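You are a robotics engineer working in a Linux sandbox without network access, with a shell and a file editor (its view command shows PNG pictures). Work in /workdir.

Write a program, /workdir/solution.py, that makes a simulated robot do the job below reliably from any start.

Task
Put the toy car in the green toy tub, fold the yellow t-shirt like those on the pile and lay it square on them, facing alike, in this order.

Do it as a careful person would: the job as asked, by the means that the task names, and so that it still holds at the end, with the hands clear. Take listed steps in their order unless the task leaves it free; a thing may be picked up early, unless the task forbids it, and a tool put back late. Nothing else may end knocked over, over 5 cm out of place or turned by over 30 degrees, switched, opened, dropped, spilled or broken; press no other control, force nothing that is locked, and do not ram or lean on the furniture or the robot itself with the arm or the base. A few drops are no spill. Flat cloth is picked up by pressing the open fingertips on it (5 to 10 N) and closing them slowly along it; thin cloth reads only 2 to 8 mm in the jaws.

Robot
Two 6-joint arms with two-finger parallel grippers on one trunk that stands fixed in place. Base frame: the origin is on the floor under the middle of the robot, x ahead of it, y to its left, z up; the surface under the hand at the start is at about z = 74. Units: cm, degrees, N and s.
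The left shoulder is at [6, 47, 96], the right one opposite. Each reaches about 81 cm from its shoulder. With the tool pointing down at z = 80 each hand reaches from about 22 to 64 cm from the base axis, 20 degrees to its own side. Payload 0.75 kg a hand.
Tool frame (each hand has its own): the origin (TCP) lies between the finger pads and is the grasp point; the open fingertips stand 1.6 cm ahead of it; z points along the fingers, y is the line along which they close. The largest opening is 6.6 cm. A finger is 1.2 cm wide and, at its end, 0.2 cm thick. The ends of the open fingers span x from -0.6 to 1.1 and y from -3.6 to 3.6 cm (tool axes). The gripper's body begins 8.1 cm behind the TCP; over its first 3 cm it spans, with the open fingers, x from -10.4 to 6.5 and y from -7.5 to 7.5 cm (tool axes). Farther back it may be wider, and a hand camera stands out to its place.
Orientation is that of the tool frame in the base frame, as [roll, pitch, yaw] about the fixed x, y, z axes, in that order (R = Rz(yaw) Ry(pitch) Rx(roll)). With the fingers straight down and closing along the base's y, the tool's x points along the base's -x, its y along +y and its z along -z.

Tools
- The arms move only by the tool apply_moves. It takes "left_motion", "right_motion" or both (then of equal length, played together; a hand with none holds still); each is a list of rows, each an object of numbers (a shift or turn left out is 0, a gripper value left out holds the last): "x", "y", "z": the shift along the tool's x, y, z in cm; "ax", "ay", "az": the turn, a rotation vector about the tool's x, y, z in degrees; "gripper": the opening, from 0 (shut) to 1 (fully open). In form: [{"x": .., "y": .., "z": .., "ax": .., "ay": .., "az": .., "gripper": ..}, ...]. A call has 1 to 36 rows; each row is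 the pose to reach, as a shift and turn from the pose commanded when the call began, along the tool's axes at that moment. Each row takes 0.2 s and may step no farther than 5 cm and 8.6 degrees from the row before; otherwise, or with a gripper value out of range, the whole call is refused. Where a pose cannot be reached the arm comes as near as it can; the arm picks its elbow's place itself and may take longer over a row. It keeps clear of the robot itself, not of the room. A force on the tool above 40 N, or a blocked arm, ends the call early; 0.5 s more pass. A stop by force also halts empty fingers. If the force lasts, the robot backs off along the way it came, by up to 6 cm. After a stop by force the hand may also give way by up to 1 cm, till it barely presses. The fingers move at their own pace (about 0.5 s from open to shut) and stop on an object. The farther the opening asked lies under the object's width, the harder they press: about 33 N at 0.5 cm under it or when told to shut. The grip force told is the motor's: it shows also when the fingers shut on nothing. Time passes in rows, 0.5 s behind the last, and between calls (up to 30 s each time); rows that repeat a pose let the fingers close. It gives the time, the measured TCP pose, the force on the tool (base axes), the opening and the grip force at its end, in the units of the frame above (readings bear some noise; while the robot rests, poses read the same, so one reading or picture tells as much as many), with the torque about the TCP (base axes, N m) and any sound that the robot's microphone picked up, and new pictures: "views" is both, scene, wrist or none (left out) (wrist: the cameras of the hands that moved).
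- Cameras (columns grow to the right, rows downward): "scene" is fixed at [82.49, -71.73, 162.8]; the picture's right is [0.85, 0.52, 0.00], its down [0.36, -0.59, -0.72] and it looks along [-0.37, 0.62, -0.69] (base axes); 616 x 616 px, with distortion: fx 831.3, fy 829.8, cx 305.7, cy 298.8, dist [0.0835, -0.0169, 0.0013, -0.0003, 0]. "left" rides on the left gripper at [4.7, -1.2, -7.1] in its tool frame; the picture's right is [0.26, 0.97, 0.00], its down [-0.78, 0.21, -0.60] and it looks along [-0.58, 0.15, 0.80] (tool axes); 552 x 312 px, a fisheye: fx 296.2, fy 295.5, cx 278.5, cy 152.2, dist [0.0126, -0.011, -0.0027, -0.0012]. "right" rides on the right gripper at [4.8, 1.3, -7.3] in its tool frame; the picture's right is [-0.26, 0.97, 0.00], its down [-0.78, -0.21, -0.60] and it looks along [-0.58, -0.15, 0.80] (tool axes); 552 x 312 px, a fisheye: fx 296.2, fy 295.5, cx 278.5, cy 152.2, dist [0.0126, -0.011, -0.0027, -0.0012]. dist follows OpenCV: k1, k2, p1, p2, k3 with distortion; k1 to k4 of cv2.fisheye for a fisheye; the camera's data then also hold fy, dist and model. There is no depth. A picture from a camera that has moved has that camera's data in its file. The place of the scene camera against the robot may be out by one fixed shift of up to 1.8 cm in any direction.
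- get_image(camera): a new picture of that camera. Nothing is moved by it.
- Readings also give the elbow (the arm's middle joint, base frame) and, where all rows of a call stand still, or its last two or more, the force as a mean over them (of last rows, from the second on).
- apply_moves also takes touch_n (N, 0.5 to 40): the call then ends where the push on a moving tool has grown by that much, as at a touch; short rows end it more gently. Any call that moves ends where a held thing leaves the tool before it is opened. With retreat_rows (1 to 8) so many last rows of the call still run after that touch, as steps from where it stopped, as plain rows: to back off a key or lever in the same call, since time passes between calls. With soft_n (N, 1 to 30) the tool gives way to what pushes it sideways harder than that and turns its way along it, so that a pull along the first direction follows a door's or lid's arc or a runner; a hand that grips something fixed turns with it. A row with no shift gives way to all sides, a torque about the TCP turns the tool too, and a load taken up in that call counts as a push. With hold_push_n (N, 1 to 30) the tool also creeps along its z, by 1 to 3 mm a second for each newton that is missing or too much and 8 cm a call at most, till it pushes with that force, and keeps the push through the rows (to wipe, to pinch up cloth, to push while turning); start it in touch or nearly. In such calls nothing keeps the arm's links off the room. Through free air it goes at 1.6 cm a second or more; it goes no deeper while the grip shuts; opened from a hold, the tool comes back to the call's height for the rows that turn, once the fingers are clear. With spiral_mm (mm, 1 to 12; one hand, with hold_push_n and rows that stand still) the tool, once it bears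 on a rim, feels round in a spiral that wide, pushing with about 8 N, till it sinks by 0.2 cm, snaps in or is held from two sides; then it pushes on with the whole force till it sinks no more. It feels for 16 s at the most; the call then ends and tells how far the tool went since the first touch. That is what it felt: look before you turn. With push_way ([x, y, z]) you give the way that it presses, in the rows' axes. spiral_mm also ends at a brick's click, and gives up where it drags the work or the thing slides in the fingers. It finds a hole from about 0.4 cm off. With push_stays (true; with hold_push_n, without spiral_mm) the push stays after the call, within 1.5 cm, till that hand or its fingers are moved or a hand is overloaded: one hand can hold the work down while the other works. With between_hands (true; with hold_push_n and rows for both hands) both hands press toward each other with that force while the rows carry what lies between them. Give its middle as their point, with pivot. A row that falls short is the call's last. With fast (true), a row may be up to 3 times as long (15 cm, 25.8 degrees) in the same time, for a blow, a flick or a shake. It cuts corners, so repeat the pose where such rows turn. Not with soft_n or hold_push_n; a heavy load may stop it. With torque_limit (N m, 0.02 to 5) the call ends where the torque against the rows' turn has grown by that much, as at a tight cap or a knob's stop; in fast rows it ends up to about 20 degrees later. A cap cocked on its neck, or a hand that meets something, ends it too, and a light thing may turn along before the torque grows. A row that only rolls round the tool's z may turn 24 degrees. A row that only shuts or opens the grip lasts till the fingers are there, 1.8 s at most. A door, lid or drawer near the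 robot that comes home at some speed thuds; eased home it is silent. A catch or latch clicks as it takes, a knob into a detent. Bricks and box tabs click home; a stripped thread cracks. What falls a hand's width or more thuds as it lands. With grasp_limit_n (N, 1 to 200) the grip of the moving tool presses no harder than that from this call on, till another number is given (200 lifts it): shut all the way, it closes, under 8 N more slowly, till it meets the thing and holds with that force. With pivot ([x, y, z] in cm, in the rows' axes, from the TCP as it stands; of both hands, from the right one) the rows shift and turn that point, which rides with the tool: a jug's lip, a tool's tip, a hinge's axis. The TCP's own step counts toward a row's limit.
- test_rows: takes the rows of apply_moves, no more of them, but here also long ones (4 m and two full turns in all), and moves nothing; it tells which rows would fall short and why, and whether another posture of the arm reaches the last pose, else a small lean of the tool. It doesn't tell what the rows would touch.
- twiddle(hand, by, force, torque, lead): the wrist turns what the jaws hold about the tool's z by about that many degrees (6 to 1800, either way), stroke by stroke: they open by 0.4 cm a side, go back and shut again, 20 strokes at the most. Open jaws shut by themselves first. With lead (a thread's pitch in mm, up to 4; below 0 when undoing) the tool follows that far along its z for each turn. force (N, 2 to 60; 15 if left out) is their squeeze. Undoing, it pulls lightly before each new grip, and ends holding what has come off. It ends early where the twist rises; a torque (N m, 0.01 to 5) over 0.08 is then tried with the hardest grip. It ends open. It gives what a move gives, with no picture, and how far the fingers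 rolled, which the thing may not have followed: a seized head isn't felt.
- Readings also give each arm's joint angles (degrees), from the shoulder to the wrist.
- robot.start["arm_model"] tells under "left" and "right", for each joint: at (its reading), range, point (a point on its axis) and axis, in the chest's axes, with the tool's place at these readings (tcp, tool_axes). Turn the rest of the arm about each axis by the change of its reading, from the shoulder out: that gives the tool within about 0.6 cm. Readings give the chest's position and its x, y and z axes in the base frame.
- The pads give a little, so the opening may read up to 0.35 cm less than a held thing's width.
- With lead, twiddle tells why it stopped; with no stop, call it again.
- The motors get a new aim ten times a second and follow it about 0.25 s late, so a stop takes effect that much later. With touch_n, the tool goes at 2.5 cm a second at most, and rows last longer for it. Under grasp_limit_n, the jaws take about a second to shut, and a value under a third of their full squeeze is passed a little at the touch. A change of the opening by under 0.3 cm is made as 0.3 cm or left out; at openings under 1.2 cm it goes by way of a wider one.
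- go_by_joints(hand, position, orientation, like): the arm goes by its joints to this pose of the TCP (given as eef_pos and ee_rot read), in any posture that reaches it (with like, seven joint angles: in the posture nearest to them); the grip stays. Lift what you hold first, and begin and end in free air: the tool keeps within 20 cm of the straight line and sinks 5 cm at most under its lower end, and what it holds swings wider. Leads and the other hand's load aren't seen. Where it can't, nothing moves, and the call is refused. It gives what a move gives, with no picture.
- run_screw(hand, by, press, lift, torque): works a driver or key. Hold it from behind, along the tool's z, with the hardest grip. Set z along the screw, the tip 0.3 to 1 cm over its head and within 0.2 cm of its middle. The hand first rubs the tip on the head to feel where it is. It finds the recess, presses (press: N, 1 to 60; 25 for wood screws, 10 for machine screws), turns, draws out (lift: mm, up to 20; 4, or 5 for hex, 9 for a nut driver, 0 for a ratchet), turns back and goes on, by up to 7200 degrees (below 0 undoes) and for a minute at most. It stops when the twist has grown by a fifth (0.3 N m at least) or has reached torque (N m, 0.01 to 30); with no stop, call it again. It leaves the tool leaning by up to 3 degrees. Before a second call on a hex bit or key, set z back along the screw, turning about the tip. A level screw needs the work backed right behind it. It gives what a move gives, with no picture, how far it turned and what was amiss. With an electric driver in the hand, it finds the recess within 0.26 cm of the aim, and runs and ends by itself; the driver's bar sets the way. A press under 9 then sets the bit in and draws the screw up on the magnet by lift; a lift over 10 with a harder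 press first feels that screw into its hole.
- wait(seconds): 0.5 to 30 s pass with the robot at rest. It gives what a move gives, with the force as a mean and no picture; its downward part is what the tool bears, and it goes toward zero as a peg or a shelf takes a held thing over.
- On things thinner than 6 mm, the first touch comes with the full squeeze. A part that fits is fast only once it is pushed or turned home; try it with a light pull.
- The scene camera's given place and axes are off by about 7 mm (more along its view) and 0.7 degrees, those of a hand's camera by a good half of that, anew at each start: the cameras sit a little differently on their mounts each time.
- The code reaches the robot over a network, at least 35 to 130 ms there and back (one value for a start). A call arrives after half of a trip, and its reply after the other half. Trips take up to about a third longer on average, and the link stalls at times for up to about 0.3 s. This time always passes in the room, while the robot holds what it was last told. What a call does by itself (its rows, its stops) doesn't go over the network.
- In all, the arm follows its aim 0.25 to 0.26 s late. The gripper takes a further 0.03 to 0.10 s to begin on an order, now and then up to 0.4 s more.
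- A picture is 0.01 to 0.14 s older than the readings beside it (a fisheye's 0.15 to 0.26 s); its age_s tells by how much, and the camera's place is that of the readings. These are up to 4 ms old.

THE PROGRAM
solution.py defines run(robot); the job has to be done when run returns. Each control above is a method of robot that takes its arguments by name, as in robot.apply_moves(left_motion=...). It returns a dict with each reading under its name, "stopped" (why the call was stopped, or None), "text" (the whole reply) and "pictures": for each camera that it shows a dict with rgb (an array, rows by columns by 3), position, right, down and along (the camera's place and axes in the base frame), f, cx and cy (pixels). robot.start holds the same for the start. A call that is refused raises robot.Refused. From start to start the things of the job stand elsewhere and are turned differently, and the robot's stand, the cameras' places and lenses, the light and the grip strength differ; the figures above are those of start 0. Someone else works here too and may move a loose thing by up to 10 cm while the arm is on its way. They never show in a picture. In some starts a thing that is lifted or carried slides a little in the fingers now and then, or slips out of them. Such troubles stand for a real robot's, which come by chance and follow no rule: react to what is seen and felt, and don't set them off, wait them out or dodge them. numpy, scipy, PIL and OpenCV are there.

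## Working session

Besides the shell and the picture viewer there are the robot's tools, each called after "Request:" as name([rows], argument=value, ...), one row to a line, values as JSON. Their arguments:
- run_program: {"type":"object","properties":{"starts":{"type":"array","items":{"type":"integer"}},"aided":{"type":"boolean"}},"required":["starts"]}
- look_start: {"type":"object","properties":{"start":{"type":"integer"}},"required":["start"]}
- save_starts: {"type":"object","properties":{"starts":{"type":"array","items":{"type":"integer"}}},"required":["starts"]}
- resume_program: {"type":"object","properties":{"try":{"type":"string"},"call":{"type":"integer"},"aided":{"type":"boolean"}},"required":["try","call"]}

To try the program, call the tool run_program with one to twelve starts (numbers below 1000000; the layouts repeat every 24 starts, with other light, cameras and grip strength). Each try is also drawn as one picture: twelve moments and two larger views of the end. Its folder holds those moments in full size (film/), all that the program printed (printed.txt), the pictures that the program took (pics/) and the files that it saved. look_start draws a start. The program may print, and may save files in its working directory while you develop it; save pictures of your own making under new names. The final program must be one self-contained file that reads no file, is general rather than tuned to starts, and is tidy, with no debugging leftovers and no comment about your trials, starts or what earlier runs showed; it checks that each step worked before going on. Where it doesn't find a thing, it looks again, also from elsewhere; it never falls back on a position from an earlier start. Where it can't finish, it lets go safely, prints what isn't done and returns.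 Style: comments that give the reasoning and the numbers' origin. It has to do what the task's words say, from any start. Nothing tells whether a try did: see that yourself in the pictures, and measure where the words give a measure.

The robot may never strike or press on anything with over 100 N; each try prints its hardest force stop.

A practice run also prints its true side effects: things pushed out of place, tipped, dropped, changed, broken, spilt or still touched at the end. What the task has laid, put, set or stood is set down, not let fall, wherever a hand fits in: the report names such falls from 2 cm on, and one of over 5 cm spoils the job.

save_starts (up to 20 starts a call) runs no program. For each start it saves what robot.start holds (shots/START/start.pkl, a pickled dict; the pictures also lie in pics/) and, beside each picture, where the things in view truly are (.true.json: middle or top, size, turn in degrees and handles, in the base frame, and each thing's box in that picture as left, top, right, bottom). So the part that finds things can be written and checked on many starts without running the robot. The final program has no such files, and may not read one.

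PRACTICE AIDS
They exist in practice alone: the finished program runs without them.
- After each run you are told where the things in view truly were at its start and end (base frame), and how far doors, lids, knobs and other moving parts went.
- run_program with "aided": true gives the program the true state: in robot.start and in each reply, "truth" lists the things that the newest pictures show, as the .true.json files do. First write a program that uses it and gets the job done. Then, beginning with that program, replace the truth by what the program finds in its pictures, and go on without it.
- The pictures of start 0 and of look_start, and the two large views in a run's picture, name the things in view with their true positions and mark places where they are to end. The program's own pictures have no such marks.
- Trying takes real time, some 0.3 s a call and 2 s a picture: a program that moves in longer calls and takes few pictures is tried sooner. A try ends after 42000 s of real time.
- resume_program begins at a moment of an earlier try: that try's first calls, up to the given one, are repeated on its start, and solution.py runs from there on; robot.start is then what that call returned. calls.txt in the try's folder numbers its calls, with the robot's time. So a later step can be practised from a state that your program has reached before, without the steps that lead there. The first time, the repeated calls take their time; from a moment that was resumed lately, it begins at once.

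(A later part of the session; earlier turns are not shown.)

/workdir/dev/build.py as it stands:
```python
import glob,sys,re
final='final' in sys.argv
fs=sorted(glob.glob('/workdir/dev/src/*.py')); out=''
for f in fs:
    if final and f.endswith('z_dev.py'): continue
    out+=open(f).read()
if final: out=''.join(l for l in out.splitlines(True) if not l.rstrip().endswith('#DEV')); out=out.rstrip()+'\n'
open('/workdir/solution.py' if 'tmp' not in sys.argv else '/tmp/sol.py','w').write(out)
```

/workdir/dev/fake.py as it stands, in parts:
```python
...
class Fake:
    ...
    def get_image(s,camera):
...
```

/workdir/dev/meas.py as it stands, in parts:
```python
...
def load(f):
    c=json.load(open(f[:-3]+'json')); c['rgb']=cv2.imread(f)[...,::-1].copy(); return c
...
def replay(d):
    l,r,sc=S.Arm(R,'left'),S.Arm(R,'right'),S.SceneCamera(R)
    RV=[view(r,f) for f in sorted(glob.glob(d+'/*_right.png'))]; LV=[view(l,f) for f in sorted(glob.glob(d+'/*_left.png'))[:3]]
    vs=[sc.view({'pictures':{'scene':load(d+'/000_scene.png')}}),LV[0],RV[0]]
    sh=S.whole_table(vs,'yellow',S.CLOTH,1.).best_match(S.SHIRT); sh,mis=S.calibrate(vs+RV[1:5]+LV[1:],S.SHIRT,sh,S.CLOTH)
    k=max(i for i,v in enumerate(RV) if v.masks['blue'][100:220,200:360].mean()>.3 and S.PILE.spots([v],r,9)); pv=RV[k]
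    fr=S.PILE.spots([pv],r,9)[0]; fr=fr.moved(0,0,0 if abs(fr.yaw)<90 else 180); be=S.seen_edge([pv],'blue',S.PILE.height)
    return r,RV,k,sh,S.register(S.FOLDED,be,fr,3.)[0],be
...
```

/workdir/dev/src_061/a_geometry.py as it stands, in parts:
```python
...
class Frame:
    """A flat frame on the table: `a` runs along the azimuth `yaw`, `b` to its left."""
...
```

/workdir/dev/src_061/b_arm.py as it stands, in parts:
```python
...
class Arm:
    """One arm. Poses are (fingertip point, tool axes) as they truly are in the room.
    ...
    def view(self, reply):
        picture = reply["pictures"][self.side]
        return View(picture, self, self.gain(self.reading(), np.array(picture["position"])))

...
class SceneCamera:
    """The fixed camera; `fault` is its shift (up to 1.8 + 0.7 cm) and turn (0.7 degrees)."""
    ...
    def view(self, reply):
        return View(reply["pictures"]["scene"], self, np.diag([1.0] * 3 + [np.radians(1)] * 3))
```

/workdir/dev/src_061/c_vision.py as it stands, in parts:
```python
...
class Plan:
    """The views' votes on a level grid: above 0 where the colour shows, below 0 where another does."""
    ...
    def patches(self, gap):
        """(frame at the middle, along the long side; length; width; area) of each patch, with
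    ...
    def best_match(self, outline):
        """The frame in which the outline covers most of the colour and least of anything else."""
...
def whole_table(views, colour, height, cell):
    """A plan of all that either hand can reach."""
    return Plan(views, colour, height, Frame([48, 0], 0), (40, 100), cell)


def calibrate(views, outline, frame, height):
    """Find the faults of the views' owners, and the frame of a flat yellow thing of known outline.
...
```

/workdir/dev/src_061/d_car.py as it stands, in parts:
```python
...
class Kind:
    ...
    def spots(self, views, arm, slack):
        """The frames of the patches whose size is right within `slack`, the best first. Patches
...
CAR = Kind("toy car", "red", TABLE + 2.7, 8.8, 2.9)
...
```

Request:
run_program(starts=[244,245,247,248,249,251,253,254,258,259,260,261])

```text
start 244: the program ran to its end; ended at 302 s after 150 calls; force stops 0; side effects: none; picture: runs/062_start244/film.png
truly, at the start (base frame, cm): toy car middle [31.1, 11.8, 76.2], turned 154.0 degrees; toy tub top [48.1, 13.2, 74.4], turned -100.0 degrees; yellow t-shirt middle [53.1, -18.9, 74.2], its own corners (two of the hem, then the upper outer ends) [[32.2, -38.3, 74.2], [28.1, -5.2, 74.2], [61.4, 7.5, 74.3], [67.6, -42.6, 74.3]], the middle of its top edge [73.2, -16.5, 74.2], 100% lying open; green toy tub middle [48.1, 13.2, 76.2], turned -100.0 degrees
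truly, at the end (base frame, cm): toy car middle [47.7, 12.6, 76.6], turned 76.0 degrees; toy tub top [48.1, 13.2, 74.4], turned -100.0 degrees; yellow t-shirt middle [49.2, -58.2, 79.6], its own corners (two of the hem, then the upper outer ends) [[58.2, -55.5, 79.1], [56.8, -61.4, 78.7], [54.5, -53.2, 80.1], [54.9, -61.2, 80.7]], the middle of its top edge [59.6, -60.9, 78.6], 25% lying open; folded blue t-shirt middle [50.0, -58.9, 77.1], turned -96.0 degrees; folded red t-shirt middle [51.0, -59.2, 75.0], turned -99.0 degrees; green toy tub middle [48.1, 13.2, 76.2], turned -100.0 degrees
The shirt is folded to 22.0 x 18.4 cm and lies within 0.8 cm of the pile's edges.

start 245: the program ran to its end; ended at 330 s after 180 calls; force stops 0; side effects: none; picture: runs/062_start245/film.png
truly, at the start (base frame, cm): toy car middle [46.3, 12.7, 76.2], turned -65.0 degrees; toy tub top [64.2, 23.7, 74.4], turned -94.0 degrees; yellow t-shirt middle [58.1, -18.9, 74.2], its own corners (two of the hem, then the upper outer ends) [[37.2, -38.3, 74.2], [33.1, -5.2, 74.2], [66.4, 7.5, 74.3], [72.6, -42.6, 74.3]], the middle of its top edge [78.2, -16.5, 74.2], 100% lying open
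truly, at the end (base frame, cm): toy car middle [63.2, 23.8, 76.6], turned -82.0 degrees; toy tub top [63.5, 23.9, 74.4], turned -91.0 degrees; yellow t-shirt middle [49.9, -63.2, 79.7], its own corners (two of the hem, then the upper outer ends) [[57.6, -58.2, 78.8], [57.8, -62.1, 79.0], [52.4, -57.0, 79.2], [56.1, -63.6, 80.6]], the middle of its top edge [61.0, -60.9, 78.3], 26% lying open; folded blue t-shirt middle [50.6, -63.3, 77.1], turned -72.0 degrees; folded red t-shirt middle [51.5, -62.2, 75.0], turned -75.0 degrees; green toy tub middle [63.5, 23.9, 76.2], turned -91.0 degrees
The shirt is folded to 22.0 x 18.3 cm and lies within 1.2 cm of the pile's edges.

start 247: the program ran to its end; ended at 285 s after 161 calls; force stops 0; side effects: none; picture: runs/062_start247/film.png
truly, at the start (base frame, cm): toy car middle [36.6, 20.1, 76.2], turned 141.0 degrees; toy tub top [49.7, 20.3, 74.4], turned -97.0 degrees; yellow t-shirt middle [58.1, -18.9, 74.2], its own corners (two of the hem, then the upper outer ends) [[37.2, -38.3, 74.2], [33.1, -5.2, 74.2], [66.4, 7.5, 74.3], [72.6, -42.6, 74.3]], the middle of its top edge [78.2, -16.5, 74.2], 100% lying open; green toy tub middle [49.7, 20.3, 76.2], turned -97.0 degrees
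truly, at the end (base frame, cm): toy car middle [49.6, 19.8, 76.6], turned -96.0 degrees; toy tub top [49.7, 20.3, 74.4], turned -97.0 degrees; yellow t-shirt middle [57.3, -56.2, 79.6], its own corners (two of the hem, then the upper outer ends) [[66.7, -52.3, 79.5], [65.0, -58.4, 78.8], [60.4, -50.7, 79.4], [63.5, -58.8, 80.7]], the middle of its top edge [66.4, -55.4, 78.3], 26% lying open; green toy tub middle [49.7, 20.3, 76.2], turned -97.0 degrees; folded blue t-shirt middle [58.2, -56.0, 77.1], turned -85.0 degrees; folded red t-shirt middle [59.5, -55.3, 75.0], turned -88.0 degrees
The shirt is folded to 21.6 x 18.2 cm and lies within 1.3 cm of the pile's edges.

start 248: the program ran to its end; ended at 137 s after 78 calls; force stops 0; side effects: te car was dropped, not set down; toy car was let fall 7 cm into its place; picture: runs/062_start248/film.png
truly, at the start (base frame, cm): toy car middle [29.4, 6.4, 76.2], turned -46.0 degrees; toy tub top [48.9, 13.0, 74.4], turned -103.0 degrees; yellow t-shirt middle [48.1, -23.9, 74.2], its own corners (two of the hem, then the upper outer ends) [[27.2, -43.3, 74.2], [23.1, -10.2, 74.2], [56.4, 2.5, 74.3], [62.6, -47.5, 74.3]], the middle of its top edge [68.2, -21.4, 74.2], 100% lying open; green toy tub middle [48.9, 13.0, 76.2], turned -103.0 degrees
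truly, at the end (base frame, cm): toy car middle [28.1, 12.9, 76.0], turned 104.0 degrees; toy tub top [48.9, 13.0, 74.4], turned -103.0 degrees; yellow t-shirt middle [48.1, -23.9, 74.2], its own corners (two of the hem, then the upper outer ends) [[27.2, -43.3, 74.2], [23.1, -10.2, 74.2], [56.4, 2.5, 74.3], [62.6, -47.5, 74.3]], the middle of its top edge [68.2, -21.4, 74.2], 100% lying open; folded blue t-shirt middle [37.1, -62.3, 77.1], turned -90.0 degrees; folded red t-shirt middle [38.1, -62.0, 75.0], turned -92.0 degrees; green toy tub middle [48.9, 13.0, 76.2], turned -103.0 degrees
Not done: putting the car in the tub, folding the shirt and laying it on the pile (the car could not be put in the tub)

start 249: the program ran to its end; ended at 328 s after 171 calls; force stops 0; side effects: none; picture: runs/062_start249/film.png
truly, at the start (base frame, cm): toy car middle [38.5, 17.3, 76.2], turned -74.0 degrees; toy tub top [56.8, 15.8, 74.4], turned -86.0 degrees; yellow t-shirt middle [50.2, -24.7, 74.2], its own corners (two of the hem, then the upper outer ends) [[29.1, -43.9, 74.2], [25.3, -10.8, 74.2], [58.8, 1.6, 74.3], [64.4, -48.5, 74.3]], the middle of its top edge [70.4, -22.5, 74.2], 100% lying open; folded blue t-shirt middle [43.1, -59.9, 77.1], turned -103.0 degrees; folded red t-shirt middle [44.0, -60.0, 75.0], turned -105.0 degrees; green toy tub middle [56.8, 15.8, 76.2], turned -86.0 degrees
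truly, at the end (base frame, cm): toy car middle [56.6, 16.1, 76.6], turned -87.0 degrees; toy tub top [56.8, 15.8, 74.4], turned -86.0 degrees; yellow t-shirt middle [43.1, -59.7, 79.7], its own corners (two of the hem, then the upper outer ends) [[51.0, -61.0, 78.4], [50.3, -62.7, 79.6], [50.2, -58.2, 79.8], [47.0, -65.5, 80.8]], the middle of its top edge [53.4, -64.6, 78.8], 24% lying open; folded blue t-shirt middle [43.1, -59.9, 77.1], turned -103.0 degrees; folded red t-shirt middle [44.0, -60.0, 75.0], turned -105.0 degrees; green toy tub middle [56.8, 15.8, 76.2], turned -86.0 degrees
The shirt is folded to 21.4 x 17.2 cm and lies within 2.0 cm of the pile's edges.

start 251: the program ran to its end; ended at 273 s after 144 calls; force stops 0; side effects: none; picture: runs/062_start251/film.png
truly, at the start (base frame, cm): toy car middle [41.1, -6.3, 76.2], turned 83.0 degrees; toy tub top [55.3, 9.3, 74.4], turned -56.0 degrees; yellow t-shirt middle [47.3, -30.1, 74.2], its own corners (two of the hem, then the upper outer ends) [[26.1, -49.2, 74.2], [22.5, -16.0, 74.2], [56.1, -3.8, 74.3], [61.4, -54.0, 74.3]], the middle of its top edge [67.5, -28.0, 74.2], 100% lying open; green toy tub middle [55.3, 9.3, 76.2], turned -56.0 degrees
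truly, at the end (base frame, cm): toy car middle [54.8, 9.2, 76.6], turned 126.0 degrees; toy tub top [55.3, 9.3, 74.4], turned -56.0 degrees; yellow t-shirt middle [49.2, -74.9, 79.7], its own corners (two of the hem, then the upper outer ends) [[56.7, -68.5, 78.3], [58.5, -75.1, 78.3], [49.3, -67.6, 79.6], [55.2, -74.1, 80.3]], the middle of its top edge [58.5, -69.1, 78.9], 26% lying open; green toy tub middle [55.3, 9.3, 76.2], turned -56.0 degrees
The shirt is folded to 21.2 x 18.1 cm and lies within 1.8 cm of the pile's edges.

start 253: the program ran to its end; ended at 290 s after 155 calls; force stops 0; side effects: none; picture: runs/062_start253/film.png
truly, at the start (base frame, cm): toy car middle [36.4, 13.4, 76.2], turned 7.0 degrees; toy tub top [49.7, 11.8, 74.4], turned -99.0 degrees; yellow t-shirt middle [48.1, -23.9, 74.2], its own corners (two of the hem, then the upper outer ends) [[27.2, -43.3, 74.2], [23.1, -10.2, 74.2], [56.4, 2.5, 74.3], [62.6, -47.6, 74.3]], the middle of its top edge [68.2, -21.5, 74.2], 100% lying open; green toy tub middle [49.7, 11.8, 76.2], turned -99.0 degrees
truly, at the end (base frame, cm): toy car middle [49.5, 11.8, 76.6], turned 80.0 degrees; toy tub top [49.7, 11.8, 74.4], turned -99.0 degrees; yellow t-shirt middle [41.4, -64.2, 79.5], its own corners (two of the hem, then the upper outer ends) [[51.1, -59.4, 78.5], [50.5, -64.2, 79.0], [43.6, -57.8, 79.7], [47.4, -65.5, 80.2]], the middle of its top edge [51.5, -60.7, 78.5], 26% lying open; folded blue t-shirt middle [41.8, -63.9, 77.1], turned -75.0 degrees; folded red t-shirt middle [42.8, -62.7, 75.0], turned -78.0 degrees; green toy tub middle [49.7, 11.8, 76.2], turned -99.0 degrees
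The shirt is folded to 21.7 x 18.9 cm and lies within 1.4 cm of the pile's edges.

start 254: the program ran to its end; ended at 338 s after 175 calls; force stops 0; side effects: none; picture: runs/062_start254/film.png
truly, at the start (base frame, cm): toy car middle [33.0, 9.9, 76.2], turned 150.0 degrees; toy tub top [46.3, 10.5, 74.4], turned -102.0 degrees; yellow t-shirt middle [58.0, -24.0, 74.2], its own corners (two of the hem, then the upper outer ends) [[36.9, -43.2, 74.2], [33.1, -10.2, 74.2], [66.5, 2.4, 74.3], [72.3, -47.8, 74.3]], the middle of its top edge [78.2, -21.7, 74.2], 100% lying open; green toy tub middle [46.3, 10.5, 76.2], turned -102.0 degrees; folded blue t-shirt middle [50.6, -61.8, 77.1], turned -78.0 degrees; folded red t-shirt middle [51.7, -60.6, 75.0], turned -80.0 degrees
truly, at the end (base frame, cm): toy car middle [45.8, 10.0, 76.6], turned 78.0 degrees; toy tub top [46.3, 10.5, 74.4], turned -102.0 degrees; yellow t-shirt middle [49.5, -60.5, 79.5], its own corners (two of the hem, then the upper outer ends) [[55.8, -50.6, 77.9], [55.0, -61.7, 78.3], [52.1, -54.0, 79.2], [56.2, -61.4, 80.3]], the middle of its top edge [60.3, -58.4, 78.9], 27% lying open; folded blue t-shirt middle [50.7, -61.8, 77.1], turned -78.0 degrees; folded red t-shirt middle [51.7, -60.6, 75.0], turned -80.0 degrees; green toy tub middle [46.3, 10.5, 76.2], turned -102.0 degrees
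Not done: laying the folded shirt square on the pile (it is folded to 22.7 x 19.5 cm and lies within 3.2 cm of the pile's edges)

start 258: the program ran to its end; ended at 296 s after 153 calls; force stops 0; side effects: none; picture: runs/062_start258/film.png
truly, at the start (base frame, cm): toy car middle [37.7, 12.3, 76.2], turned -46.0 degrees; toy tub top [61.2, 23.3, 74.4], turned -62.0 degrees; yellow t-shirt middle [53.1, -18.9, 74.2], its own corners (two of the hem, then the upper outer ends) [[32.2, -38.3, 74.2], [28.1, -5.2, 74.2], [61.4, 7.5, 74.3], [67.6, -42.6, 74.3]], the middle of its top edge [73.2, -16.5, 74.2], 100% lying open; green toy tub middle [61.2, 23.3, 76.2], turned -62.0 degrees
truly, at the end (base frame, cm): toy car middle [61.2, 22.8, 76.6], turned 118.0 degrees; toy tub top [61.2, 23.3, 74.4], turned -62.0 degrees; yellow t-shirt middle [41.6, -59.7, 79.7], its own corners (two of the hem, then the upper outer ends) [[50.5, -57.9, 78.8], [50.4, -61.0, 78.8], [45.6, -54.0, 79.3], [47.4, -63.0, 80.6]], the middle of its top edge [52.6, -58.2, 78.3], 26% lying open; folded blue t-shirt middle [42.4, -60.2, 77.1], turned -77.0 degrees; folded red t-shirt middle [43.4, -58.9, 75.0], turned -79.0 degrees; green toy tub middle [61.2, 23.3, 76.2], turned -62.0 degrees
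The shirt is folded to 21.7 x 18.3 cm and lies within 1.9 cm of the pile's edges.

start 259: the program ran to its end; ended at 269 s after 148 calls; force stops 0; side effects: none; picture: runs/062_start259/film.png
truly, at the start (base frame, cm): toy car middle [33.2, 13.9, 76.2], turned 155.0 degrees; toy tub top [56.4, 13.8, 74.4], turned -86.0 degrees; yellow t-shirt middle [54.5, -22.8, 74.2], its own corners (two of the hem, then the upper outer ends) [[33.4, -42.0, 74.2], [29.6, -8.9, 74.2], [63.1, 3.5, 74.3], [68.7, -46.6, 74.3]], the middle of its top edge [74.7, -20.6, 74.2], 100% lying open; green toy tub middle [56.4, 13.8, 76.2], turned -86.0 degrees
truly, at the end (base frame, cm): toy car middle [56.0, 14.0, 76.6], turned 99.0 degrees; toy tub top [56.4, 13.8, 74.4], turned -86.0 degrees; yellow t-shirt middle [44.2, -67.2, 79.6], its own corners (two of the hem, then the upper outer ends) [[53.0, -69.6, 79.0], [43.7, -65.9, 79.4], [50.7, -65.5, 79.7], [49.9, -70.2, 79.1]], the middle of its top edge [55.7, -70.2, 78.3], 28% lying open; folded blue t-shirt middle [45.2, -66.8, 77.1], turned -104.0 degrees; folded red t-shirt middle [46.2, -66.8, 75.0], turned -106.0 degrees; green toy tub middle [56.4, 13.8, 76.2], turned -86.0 degrees
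The shirt is folded to 22.5 x 19.2 cm and lies within 1.4 cm of the pile's edges.

start 260: the program ran to its end; ended at 286 s after 155 calls; force stops 0; side effects: none; picture: runs/062_start260/film.png
truly, at the start (base frame, cm): toy car middle [41.7, 21.5, 76.2], turned -153.0 degrees; toy tub top [59.2, 24.4, 74.4], turned -94.0 degrees; yellow t-shirt middle [58.1, -18.9, 74.2], its own corners (two of the hem, then the upper outer ends) [[37.2, -38.3, 74.2], [33.1, -5.2, 74.2], [66.4, 7.5, 74.3], [72.6, -42.6, 74.3]], the middle of its top edge [78.2, -16.5, 74.2], 100% lying open; green toy tub middle [59.2, 24.4, 76.2], turned -94.0 degrees
truly, at the end (base frame, cm): toy car middle [58.7, 24.4, 76.6], turned -94.0 degrees; toy tub top [59.2, 24.4, 74.4], turned -94.0 degrees; yellow t-shirt middle [48.2, -54.3, 79.6], its own corners (two of the hem, then the upper outer ends) [[58.6, -52.3, 78.4], [56.3, -56.6, 78.3], [51.9, -47.6, 79.8], [53.9, -57.3, 80.4]], the middle of its top edge [59.2, -54.2, 78.3], 26% lying open; folded blue t-shirt middle [48.8, -54.6, 77.1], turned -88.0 degrees; folded red t-shirt middle [49.8, -54.1, 75.0], turned -91.0 degrees; green toy tub middle [59.2, 24.4, 76.2], turned -94.0 degrees
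The shirt is folded to 21.8 x 18.1 cm and lies within 1.1 cm of the pile's edges.

start 261: the program ran to its end; ended at 284 s after 153 calls; force stops 0; side effects: none; picture: runs/062_start261/film.png
truly, at the start (base frame, cm): toy car middle [33.4, 9.0, 76.2], turned 15.0 degrees; toy tub top [48.9, 27.4, 74.4], turned -120.0 degrees; yellow t-shirt middle [48.1, -13.9, 74.2], its own corners (two of the hem, then the upper outer ends) [[27.2, -33.3, 74.2], [23.1, -0.2, 74.2], [56.4, 12.5, 74.3], [62.6, -37.6, 74.3]], the middle of its top edge [68.2, -11.5, 74.2], 100% lying open; green toy tub middle [48.9, 27.4, 76.2], turned -120.0 degrees
truly, at the end (base frame, cm): toy car middle [48.9, 27.5, 76.6], turned 59.0 degrees; toy tub top [48.9, 27.4, 74.4], turned -120.0 degrees; yellow t-shirt middle [41.7, -55.4, 79.6], its own corners (two of the hem, then the upper outer ends) [[49.2, -51.8, 78.3], [49.6, -57.3, 78.3], [43.8, -48.3, 79.8], [48.6, -56.9, 80.5]], the middle of its top edge [52.0, -52.2, 78.3], 26% lying open; folded blue t-shirt middle [42.4, -55.0, 77.1], turned -71.0 degrees; green toy tub middle [48.9, 27.4, 76.2], turned -120.0 degrees; folded red t-shirt middle [43.3, -54.0, 75.0], turned -74.0 degrees
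The shirt is folded to 21.9 x 18.2 cm and lies within 1.6 cm of the pile's edges.
```

```bash
cd /workdir; for d in runs/062_*; do cp -r $d/pics keep/$(basename $d); done; cp -r runs/062_start248/film keep/film248; cat runs/062_start248/calls.txt | tr '\n' ';'; ls keep/062_start248 | grep png | tr '\n' ' '; ls keep/film248
```

```text
1 2.0 s apply_moves;2 2.1 s get_image;3 4.4 s apply_moves;4 4.5 s get_image;5 7.2 s apply_moves;6 7.4 s get_image;7 11.8 s apply_moves;8 12.0 s get_image;9 14.3 s apply_moves;10 17.3 s apply_moves;11 17.5 s get_image;12 20.2 s apply_moves;13 20.4 s get_image;14 21.3 s get_image;15 23.8 s apply_moves;16 23.9 s get_image;17 26.5 s apply_moves;18 26.6 s get_image;19 28.6 s apply_moves;20 28.9 s get_image;21 32.0 s apply_moves;22 33.2 s apply_moves;23 35.1 s apply_moves;24 37.4 s apply_moves;25 37.6 s get_image;26 40.0 s apply_moves;27 40.1 s get_image;28 42.7 s apply_moves;29 42.9 s get_image;30 48.9 s apply_moves;31 49.1 s get_image;32 49.2 s get_image;33 54.8 s apply_moves;34 55.0 s get_image;35 57.6 s apply_moves;36 57.7 s get_image;37 63.7 s apply_moves;38 63.9 s get_image;39 64.0 s get_image;40 69.6 s apply_moves;41 69.7 s get_image;42 72.4 s apply_moves;43 72.5 s get_image;44 78.5 s apply_moves;45 78.6 s get_image;46 78.8 s get_image;47 84.5 s apply_moves;48 84.6 s get_image;49 87.2 s apply_moves;50 87.3 s get_image;51 88.5 s apply_moves;52 88.6 s get_image;53 90.2 s apply_moves;54 90.4 s get_image;55 91.9 s apply_moves;56 92.0 s get_image;57 98.1 s apply_moves;58 98.2 s get_image;59 98.3 s get_image;60 104.0 s apply_moves;61 104.1 s get_image;62 106.8 s apply_moves;63 107.0 s get_image;64 113.1 s apply_moves;65 113.2 s get_image;66 113.4 s get_image;67 119.0 s apply_moves;68 119.2 s get_image;69 121.9 s apply_moves;70 122.0 s get_image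;71 123.6 s apply_moves;72 123.7 s get_image;73 125.2 s apply_moves;74 125.3 s get_image;75 131.4 s apply_moves;76 131.5 s get_image;77 132.5 s apply_moves;78 136.8 s apply_moves;000_left.png 000_right.png 000_scene.png 002_right.png 004_right.png 007_right.png 009_right.png 013_left.png 016_left.png 017_scene.png 019_left.png 022_left.png 024_left.png 031_scene.png 033_left.png 036_left.png 039_left.png 040_scene.png 043_left.png 045_left.png 048_left.png 049_scene.png 052_left.png 054_left.png 057_left.png 058_scene.png 061_left.png 063_left.png 065_left.png 068_left.png 070_left.png 073_left.png 074_scene.png 077_left.png 079_left.png 082_left.png 083_scene.png 085_left.png 088_left.png 090_left.png 092_left.png 095_left.png 00_0s.png
01_14s.png
02_27s.png
03_37s.png
04_49s.png
05_55s.png
06_70s.png
07_79s.png
08_98s.png
09_104s.png
10_122s.png
11_137s.png
```

View /workdir/runs/062_start248/film.png

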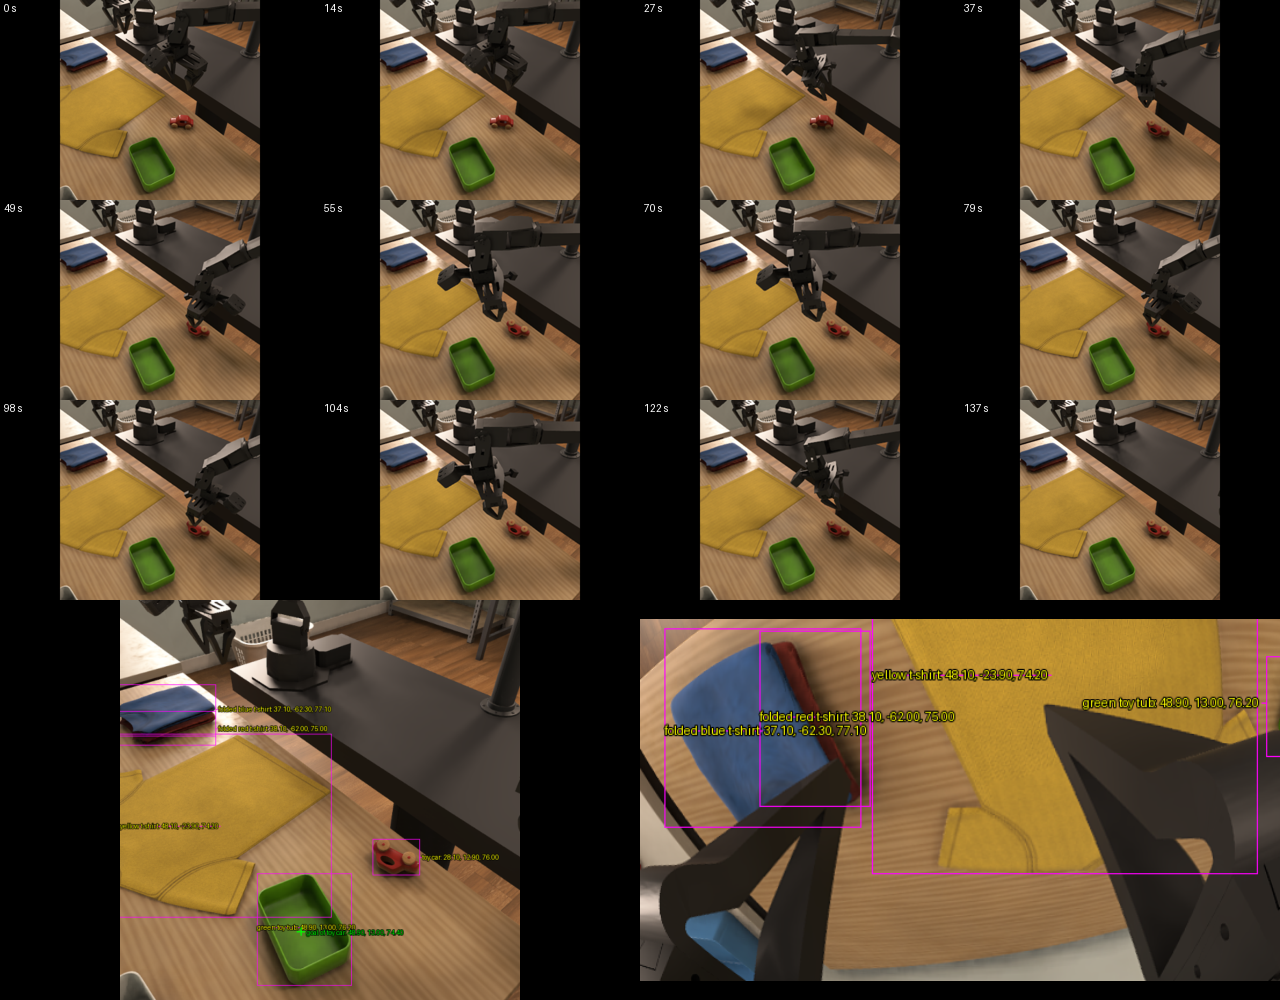

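```bash
cd /workdir && python3 - <<'E'
import cv2,numpy as np
T=[]
for n in (22,24,33,36,39,45,48,63,68):
    im=cv2.imread('keep/062_start248/%03d_left.png'%n); cv2.putText(im,str(n),(3,20),0,.7,(255,255,255),2); T.append(im)
cv2.imwrite('dev/s.jpg',np.vstack([np.hstack(T[i:i+3]) for i in (0,3,6)]),[1,92])
T=[cv2.resize(cv2.imread('keep/film248/'+f)[200:460,260:520],None,fx=2,fy=2,interpolation=cv2.INTER_CUBIC) for f in ('02_27s.png','03_37s.png','05_55s.png')]
cv2.imwrite('dev/s2.jpg',np.hstack(T))
E
cat shots/8/pics/*scene.true.json | head -c 1500; cat dev/src/d_car.py | grep -n DEV
```

```text
{"time_s": 0.0, "things": [{"name": "toy car", "centre": [29.4, 6.4, 76.2], "size": [8.8, 4.3, 4.3], "yaw": -46.0, "tilt": 0, "foot_top_z": [74.0, 78.3], "box": [261, 405, 337, 464]}, {"name": "toy tub", "top": [48.9, 13.0, 74.4], "size": [14.4, 9.4], "yaw": -103.0}, {"name": "yellow t-shirt", "centre": [48.1, -23.9, 74.2], "corners": [[23.1, -10.2, 74.2], [27.2, -43.3, 74.2], [62.6, -47.5, 74.3], [56.4, 2.5, 74.3]], "top_z": 74.8, "own_corners": [[27.2, -43.3, 74.2], [23.1, -10.2, 74.2], [56.4, 2.5, 74.3], [62.6, -47.5, 74.3]], "lies_open": 1.0, "neck": [68.2, -21.4, 74.2], "box": [-16, 240, 325, 454]}, {"name": "green toy tub", "centre": [48.9, 13.0, 76.2], "size": [15.0, 10.0, 4.5], "yaw": -103.0, "tilt": 0, "foot_top_z": [74.0, 78.5], "box": [33, 429, 180, 583]}]}68:            dev_top('tub', view, tub, (-12, 12, -12, 12), TUB.height, .1); log('TUB', tub.origin, tub.yaw); dev_truth('green toy tub')  #DEV
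72:            dev_top('car', seen, car, (-12, 12, -12, 12), CAR.height, .1); log('CAR', car.origin, car.yaw); dev_truth('toy car')  #DEV
102:        log('PLAN cost', cost)  #DEV
133:        log('car share', float((votes > 0).mean()), float((votes < 0).mean()))  #DEV
```

View /workdir/dev/s.jpg

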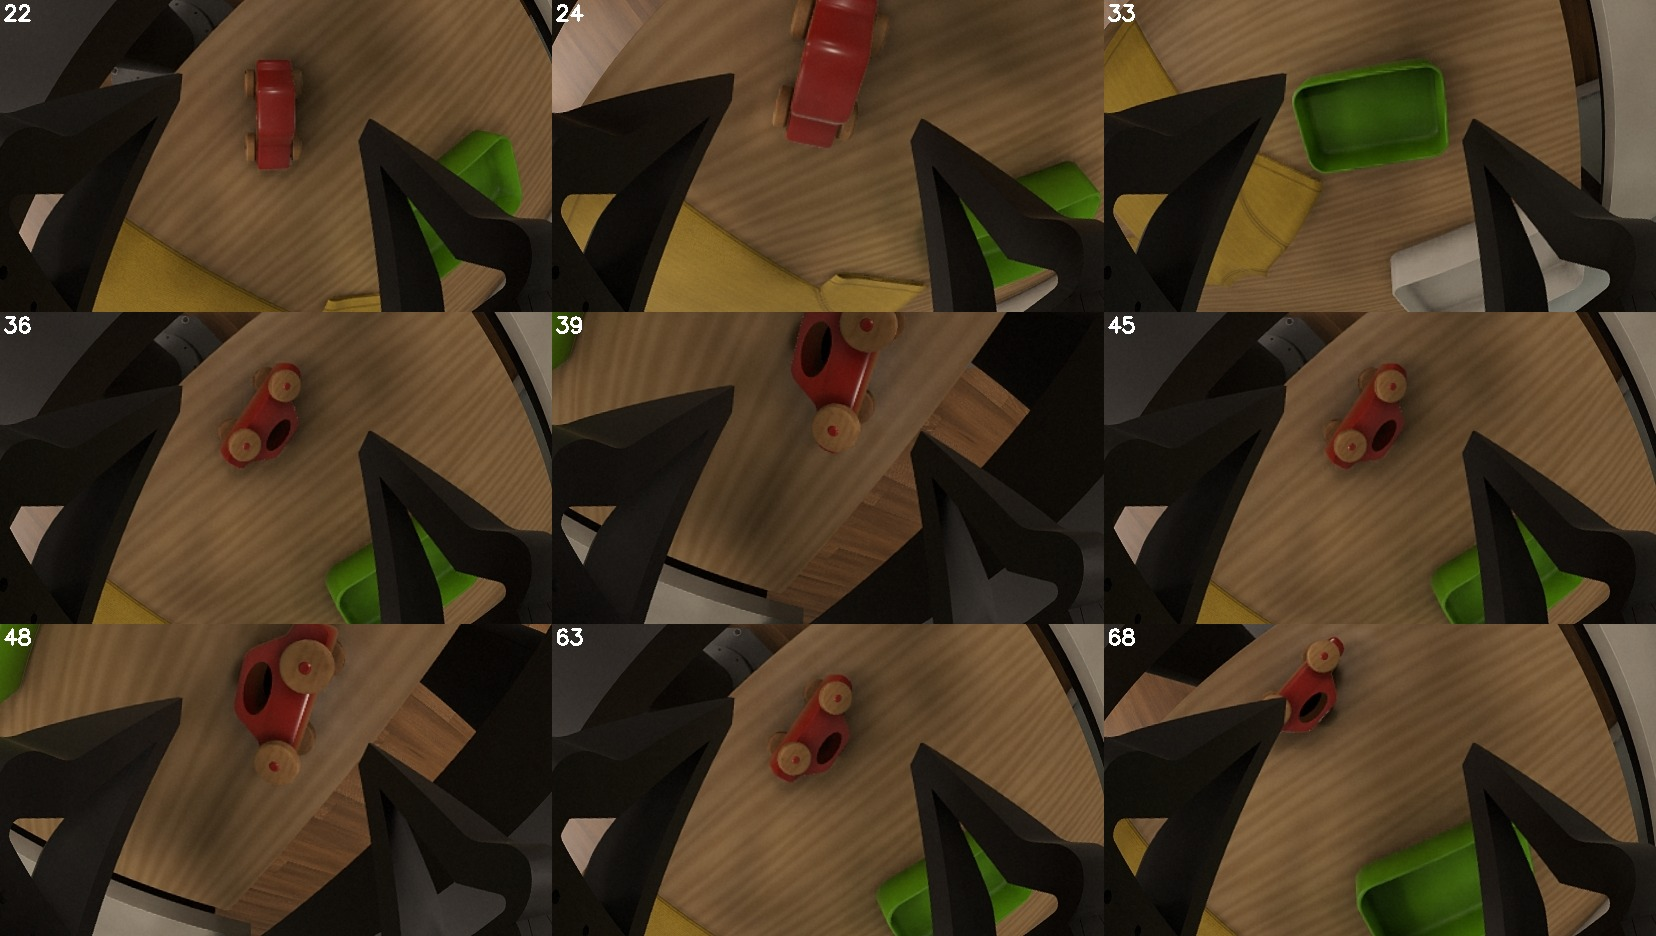

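View /workdir/dev/s2.jpg

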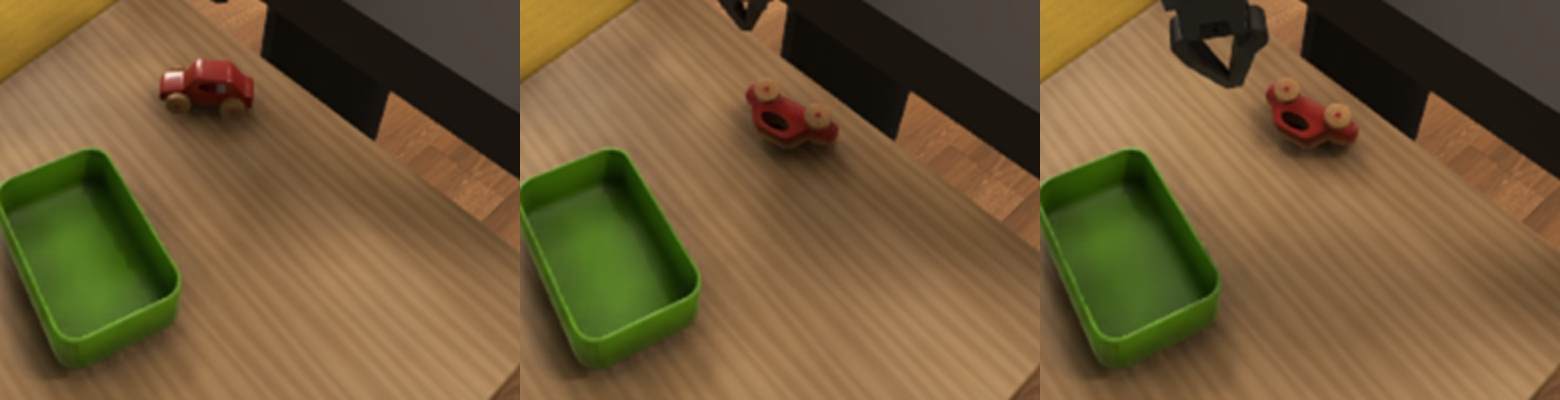

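```bash
cd /workdir; cat > solution.py <<'E'
import cv2
def run(robot):
    print(robot.start["text"])
    for c in ("left","scene"): cv2.imwrite("now_%s.png"%c, robot.get_image(camera=c)["pictures"][c]["rgb"][...,::-1])
E
cat > /tmp/c.py <<'E'
import sys; sys.path.insert(0,'/workdir/dev'); from meas import *
d='/workdir/keep/062_start248'
l,r,sc=S.Arm(R,'left'),S.Arm(R,'right'),S.SceneCamera(R)
RV=[view(r,f) for f in sorted(glob.glob(d+'/*_right.png'))]; LV=[view(l,f) for f in sorted(glob.glob(d+'/*_left.png'))]
vs=[sc.view({'pictures':{'scene':load(d+'/000_scene.png')}}),LV[0],RV[0]]
sh=S.whole_table(vs,'yellow',S.CLOTH,1.).best_match(S.SHIRT); sh,mis=S.calibrate(vs+RV[1:5]+LV[1:3],S.SHIRT,sh,S.CLOTH)
pickle.dump(dict(left=l.fault,right=r.fault,scene=sc.fault),open('/workdir/dev/f248.pkl','wb'))
T=[]
for v in LV[4:]:
    if v.n in (33,43,52,61,77,85): continue
    p=[(f.origin.round(1),round(f.yaw),round(L,1),round(W,1),round(A,1)) for f,L,W,A in S.whole_table([v],'red',S.CAR.height,.2).patches(1.2) if A>1]
    if v.n not in (24,39,48,57,73,82,95): car=S.CAR.spots([v],l,9)[0]
    vo=S.Plan([v],'red',S.CAR.height,car,(3.5,1.),.2).votes
    print(v.n,p,'red %.2f other %.2f'%((vo>0).mean(),(vo<0).mean()))
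    fr=S.Frame([28.1,12.9],104) if v.n>30 else car
    a=top(v,fr,S.CAR.height,(-7,7,-5,5),.05)[0]; v.rgb=np.dstack([v.masks['red']*255,v.hidden*90,v.hidden*90]).astype(np.uint8)
    b=top(v,fr,S.CAR.height,(-7,7,-5,5),.05)[0]; cv2.putText(b,str(v.n),(3,20),0,.7,(255,255,255),2); T.append(np.vstack([a,b]))
while len(T)%9: T.append(T[0]*0)
cv2.imwrite('/workdir/dev/s.jpg',np.vstack([np.hstack(T[i:i+9]) for i in range(0,len(T),9)]))
E
python3 /tmp/c.py
```

```text
22 [(array([29.5,  6.7]), 134, 8.6, 3.2, 21.4)] red 0.99 other 0.01
24 [(array([29.4,  6.7]), 132, 8.1, 3.3, 20.3)] red 0.95 other 0.04
36 [(array([28.6, 13.3]), 103, 9.2, 4.3, 16.3)] red 0.45 other 0.48
39 [(array([28.6, 13. ]), 104, 5.1, 3.9, 12.4)] red 0.43 other 0.33
45 [(array([28.6, 13.3]), 103, 9.1, 4.3, 21.2)] red 0.45 other 0.47
48 [(array([28.9, 12. ]), 103, 7.1, 3.9, 14.7)] red 0.47 other 0.42
54 [(array([28.6, 13.3]), 103, 9.2, 4.4, 16.7)] red 0.45 other 0.48
57 [(array([28.9, 12.2]), 104, 6.8, 4.0, 14.2)] red 0.47 other 0.41
63 [(array([28.8, 12.3]), 103, 7.2, 4.3, 15.7)] red 0.50 other 0.42
65 [(array([28.6, 13.2]), 104, 9.2, 4.3, 16.0)] red 0.45 other 0.48
68 [(array([28.9, 12.8]), 104, 5.6, 4.0, 13.1)] red 0.45 other 0.23
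70 [(array([28.6, 13.2]), 103, 9.2, 4.3, 16.6)] red 0.45 other 0.49
73 [(array([28.6, 13. ]), 106, 5.1, 3.9, 12.2)] red 0.43 other 0.34
79 [(array([28.6, 13.3]), 104, 9.2, 4.3, 16.4)] red 0.46 other 0.46
82 [(array([28.9, 12.1]), 104, 7.0, 4.0, 14.9)] red 0.49 other 0.40Traceback (most recent call last):
  File "/tmp/c.py", line 12, in <module>
    if v.n not in (24,39,48,57,73,82,95): car=S.CAR.spots([v],l,9)[0]
                                              ~~~~~~~~~~~~~~~~~~~~^^^
IndexError: list index out of range
```

View /workdir/dev/s.jpg

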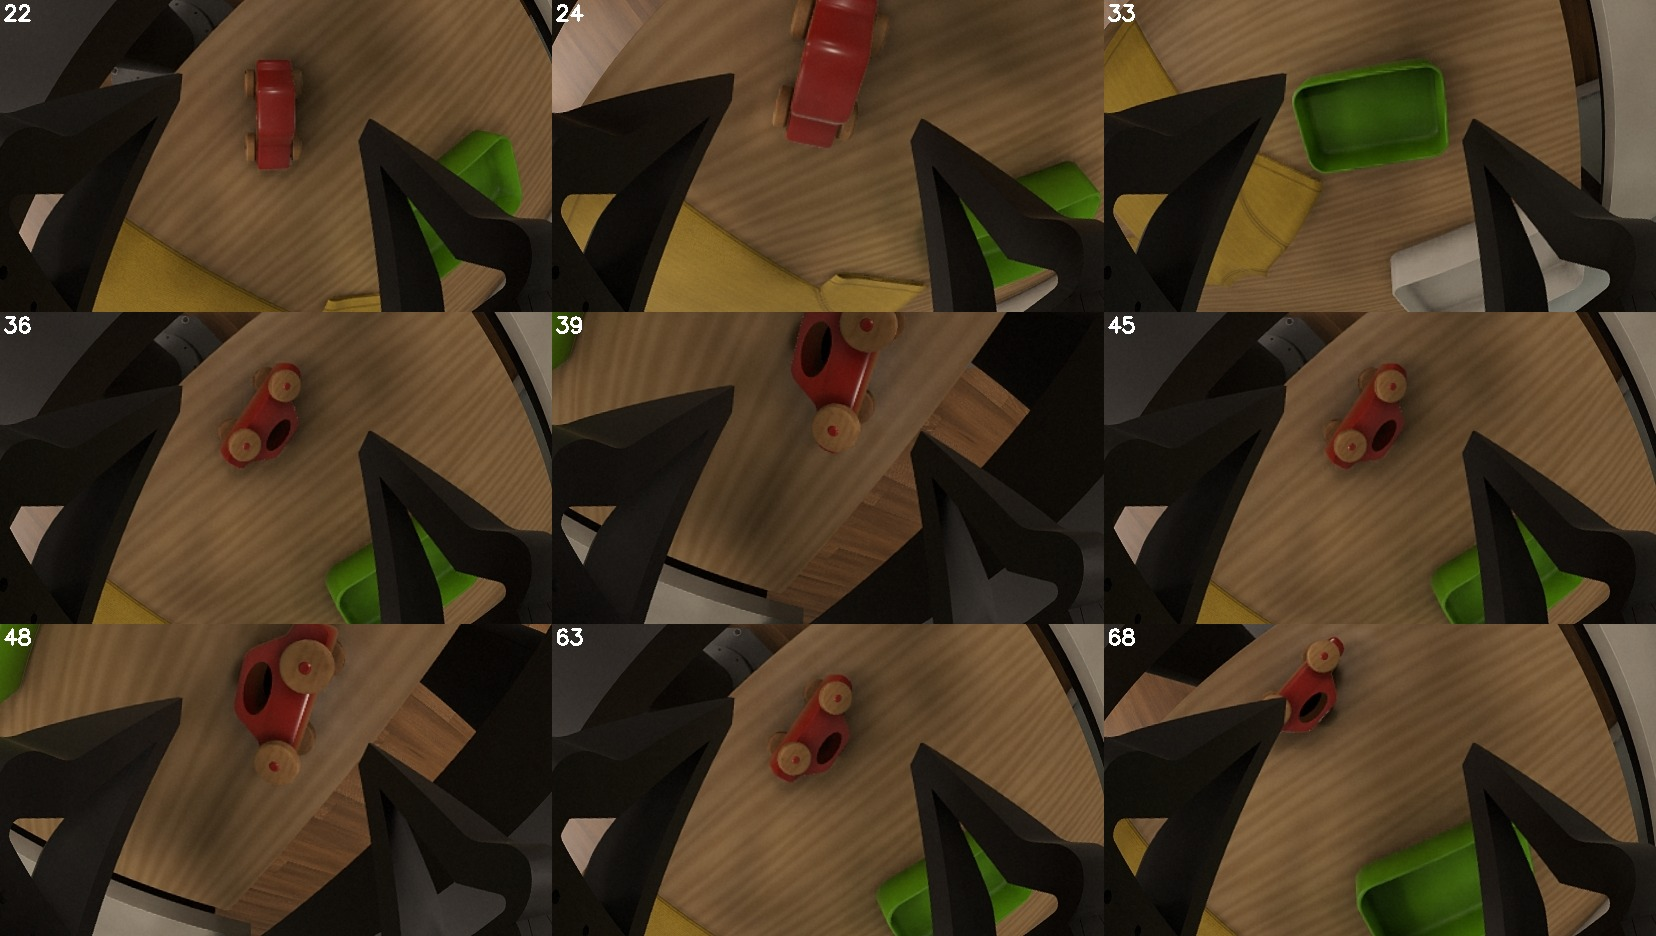

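Request:
resume_program(try="062_start248", call=23)

```text
start 248: the program ran to its end; ended at 35 s after 2 calls; force stops 0; side effects: te car is still touched; picture: runs/063_start248/film.png
truly, at the start (base frame, cm): toy car middle [29.4, 6.4, 76.2], turned -46.0 degrees; toy tub top [48.9, 13.0, 74.4], turned -103.0 degrees; yellow t-shirt middle [48.1, -23.9, 74.2], its own corners (two of the hem, then the upper outer ends) [[27.2, -43.3, 74.2], [23.1, -10.2, 74.2], [56.4, 2.5, 74.3], [62.6, -47.5, 74.3]], the middle of its top edge [68.2, -21.4, 74.2], 100% lying open; green toy tub middle [48.9, 13.0, 76.2], turned -103.0 degrees
truly, at the end (base frame, cm): toy car middle [29.6, 6.5, 76.2], turned -46.0 degrees; toy tub top [48.9, 13.0, 74.4], turned -103.0 degrees; yellow t-shirt middle [48.1, -23.9, 74.2], its own corners (two of the hem, then the upper outer ends) [[27.2, -43.3, 74.2], [23.1, -10.2, 74.2], [56.4, 2.5, 74.3], [62.6, -47.5, 74.3]], the middle of its top edge [68.2, -21.4, 74.2], 100% lying open; green toy tub middle [48.9, 13.0, 76.2], turned -103.0 degrees; folded blue t-shirt middle [37.1, -62.3, 77.1], turned -90.0 degrees; folded red t-shirt middle [38.1, -62.0, 75.0], turned -92.0 degrees
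time: 35.1
left_eef_pos: [29.62, 6.49, 76.25]
left_ee_rot: [176.3, 0.1, 130.3]
left_force: [-0.1, -2.1, 5.8]
left_mean force: [-0.36, -0.78, 4.86]
left_moment: [0.35, 0.07, -0.03]
left_opening: 2.54
left_grasp_force: 33.2
left_joint angles: [61.3, 40.1, 0.0, 89.1, -4.6, 51.7, 14.4]
left_elbow: [17.49, 26.09, 115.09]
right_eef_pos: [32.18, -37.64, 99.37]
right_ee_rot: [179.7, -0.4, 179.8]
right_force: [3.7, 1.1, 0.0]
right_mean force: [3.53, 0.91, -0.01]
right_moment: [-0.01, 0.05, 0.0]
right_opening: 6.6
right_grasp_force: 0.1
right_joint angles: [19.4, -13.6, 0.0, 117.4, 0.4, 76.4, 19.4]
right_elbow: [4.82, -47.4, 126.61]
left joints allow a turn about the tool's z of: [190.0, -160.0]
chest position: [0.01, -0.0, 95.98]
chest axes: [[1.0, 0.0, 0.0001], [0.0, 1.0, 0.0], [-0.0001, 0.0, 1.0]]
```

Request:
resume_program(try="062_start248", call=24)

```text
start 248: the program ran to its end; ended at 37 s after 2 calls; force stops 0; side effects: te car is still touched; picture: runs/064_start248/film.png
truly, at the start (base frame, cm): toy car middle [29.4, 6.4, 76.2], turned -46.0 degrees; toy tub top [48.9, 13.0, 74.4], turned -103.0 degrees; yellow t-shirt middle [48.1, -23.9, 74.2], its own corners (two of the hem, then the upper outer ends) [[27.2, -43.3, 74.2], [23.1, -10.2, 74.2], [56.4, 2.5, 74.3], [62.6, -47.5, 74.3]], the middle of its top edge [68.2, -21.4, 74.2], 100% lying open; green toy tub middle [48.9, 13.0, 76.2], turned -103.0 degrees
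truly, at the end (base frame, cm): toy car middle [29.1, 7.2, 85.0], turned -46.0 degrees; toy tub top [48.9, 13.0, 74.4], turned -103.0 degrees; yellow t-shirt middle [48.1, -23.9, 74.2], its own corners (two of the hem, then the upper outer ends) [[27.2, -43.3, 74.2], [23.1, -10.2, 74.2], [56.4, 2.5, 74.3], [62.6, -47.5, 74.3]], the middle of its top edge [68.2, -21.4, 74.2], 100% lying open; green toy tub middle [48.9, 13.0, 76.2], turned -103.0 degrees; folded blue t-shirt middle [37.1, -62.3, 77.1], turned -90.0 degrees; folded red t-shirt middle [38.1, -62.0, 75.0], turned -92.0 degrees
time: 36.7
left_eef_pos: [29.41, 7.24, 85.08]
left_ee_rot: [175.3, -1.9, 131.2]
left_force: [-1.0, 0.3, -5.4]
left_moment: [-0.08, 0.03, -0.01]
left_opening: 2.54
left_grasp_force: 33.1
left_joint angles: [61.3, 30.8, 0.0, 86.5, -4.6, 65.7, 14.3]
left_elbow: [15.79, 29.01, 118.71]
right_eef_pos: [32.15, -37.66, 99.38]
right_ee_rot: [179.7, -0.4, 179.8]
right_force: [3.4, 0.9, -0.2]
right_moment: [0.03, 0.05, -0.05]
right_opening: 6.6
right_grasp_force: 0.0
right_joint angles: [19.4, -13.6, 0.0, 117.4, 0.4, 76.4, 19.4]
right_elbow: [4.8, -47.4, 126.59]
left joints allow a turn about the tool's z of: [190.0, -160.0]
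chest position: [0.02, -0.0, 95.98]
chest axes: [[1.0, 0.0, 0.0], [0.0, 1.0, 0.0], [0.0, 0.0, 1.0]]
```

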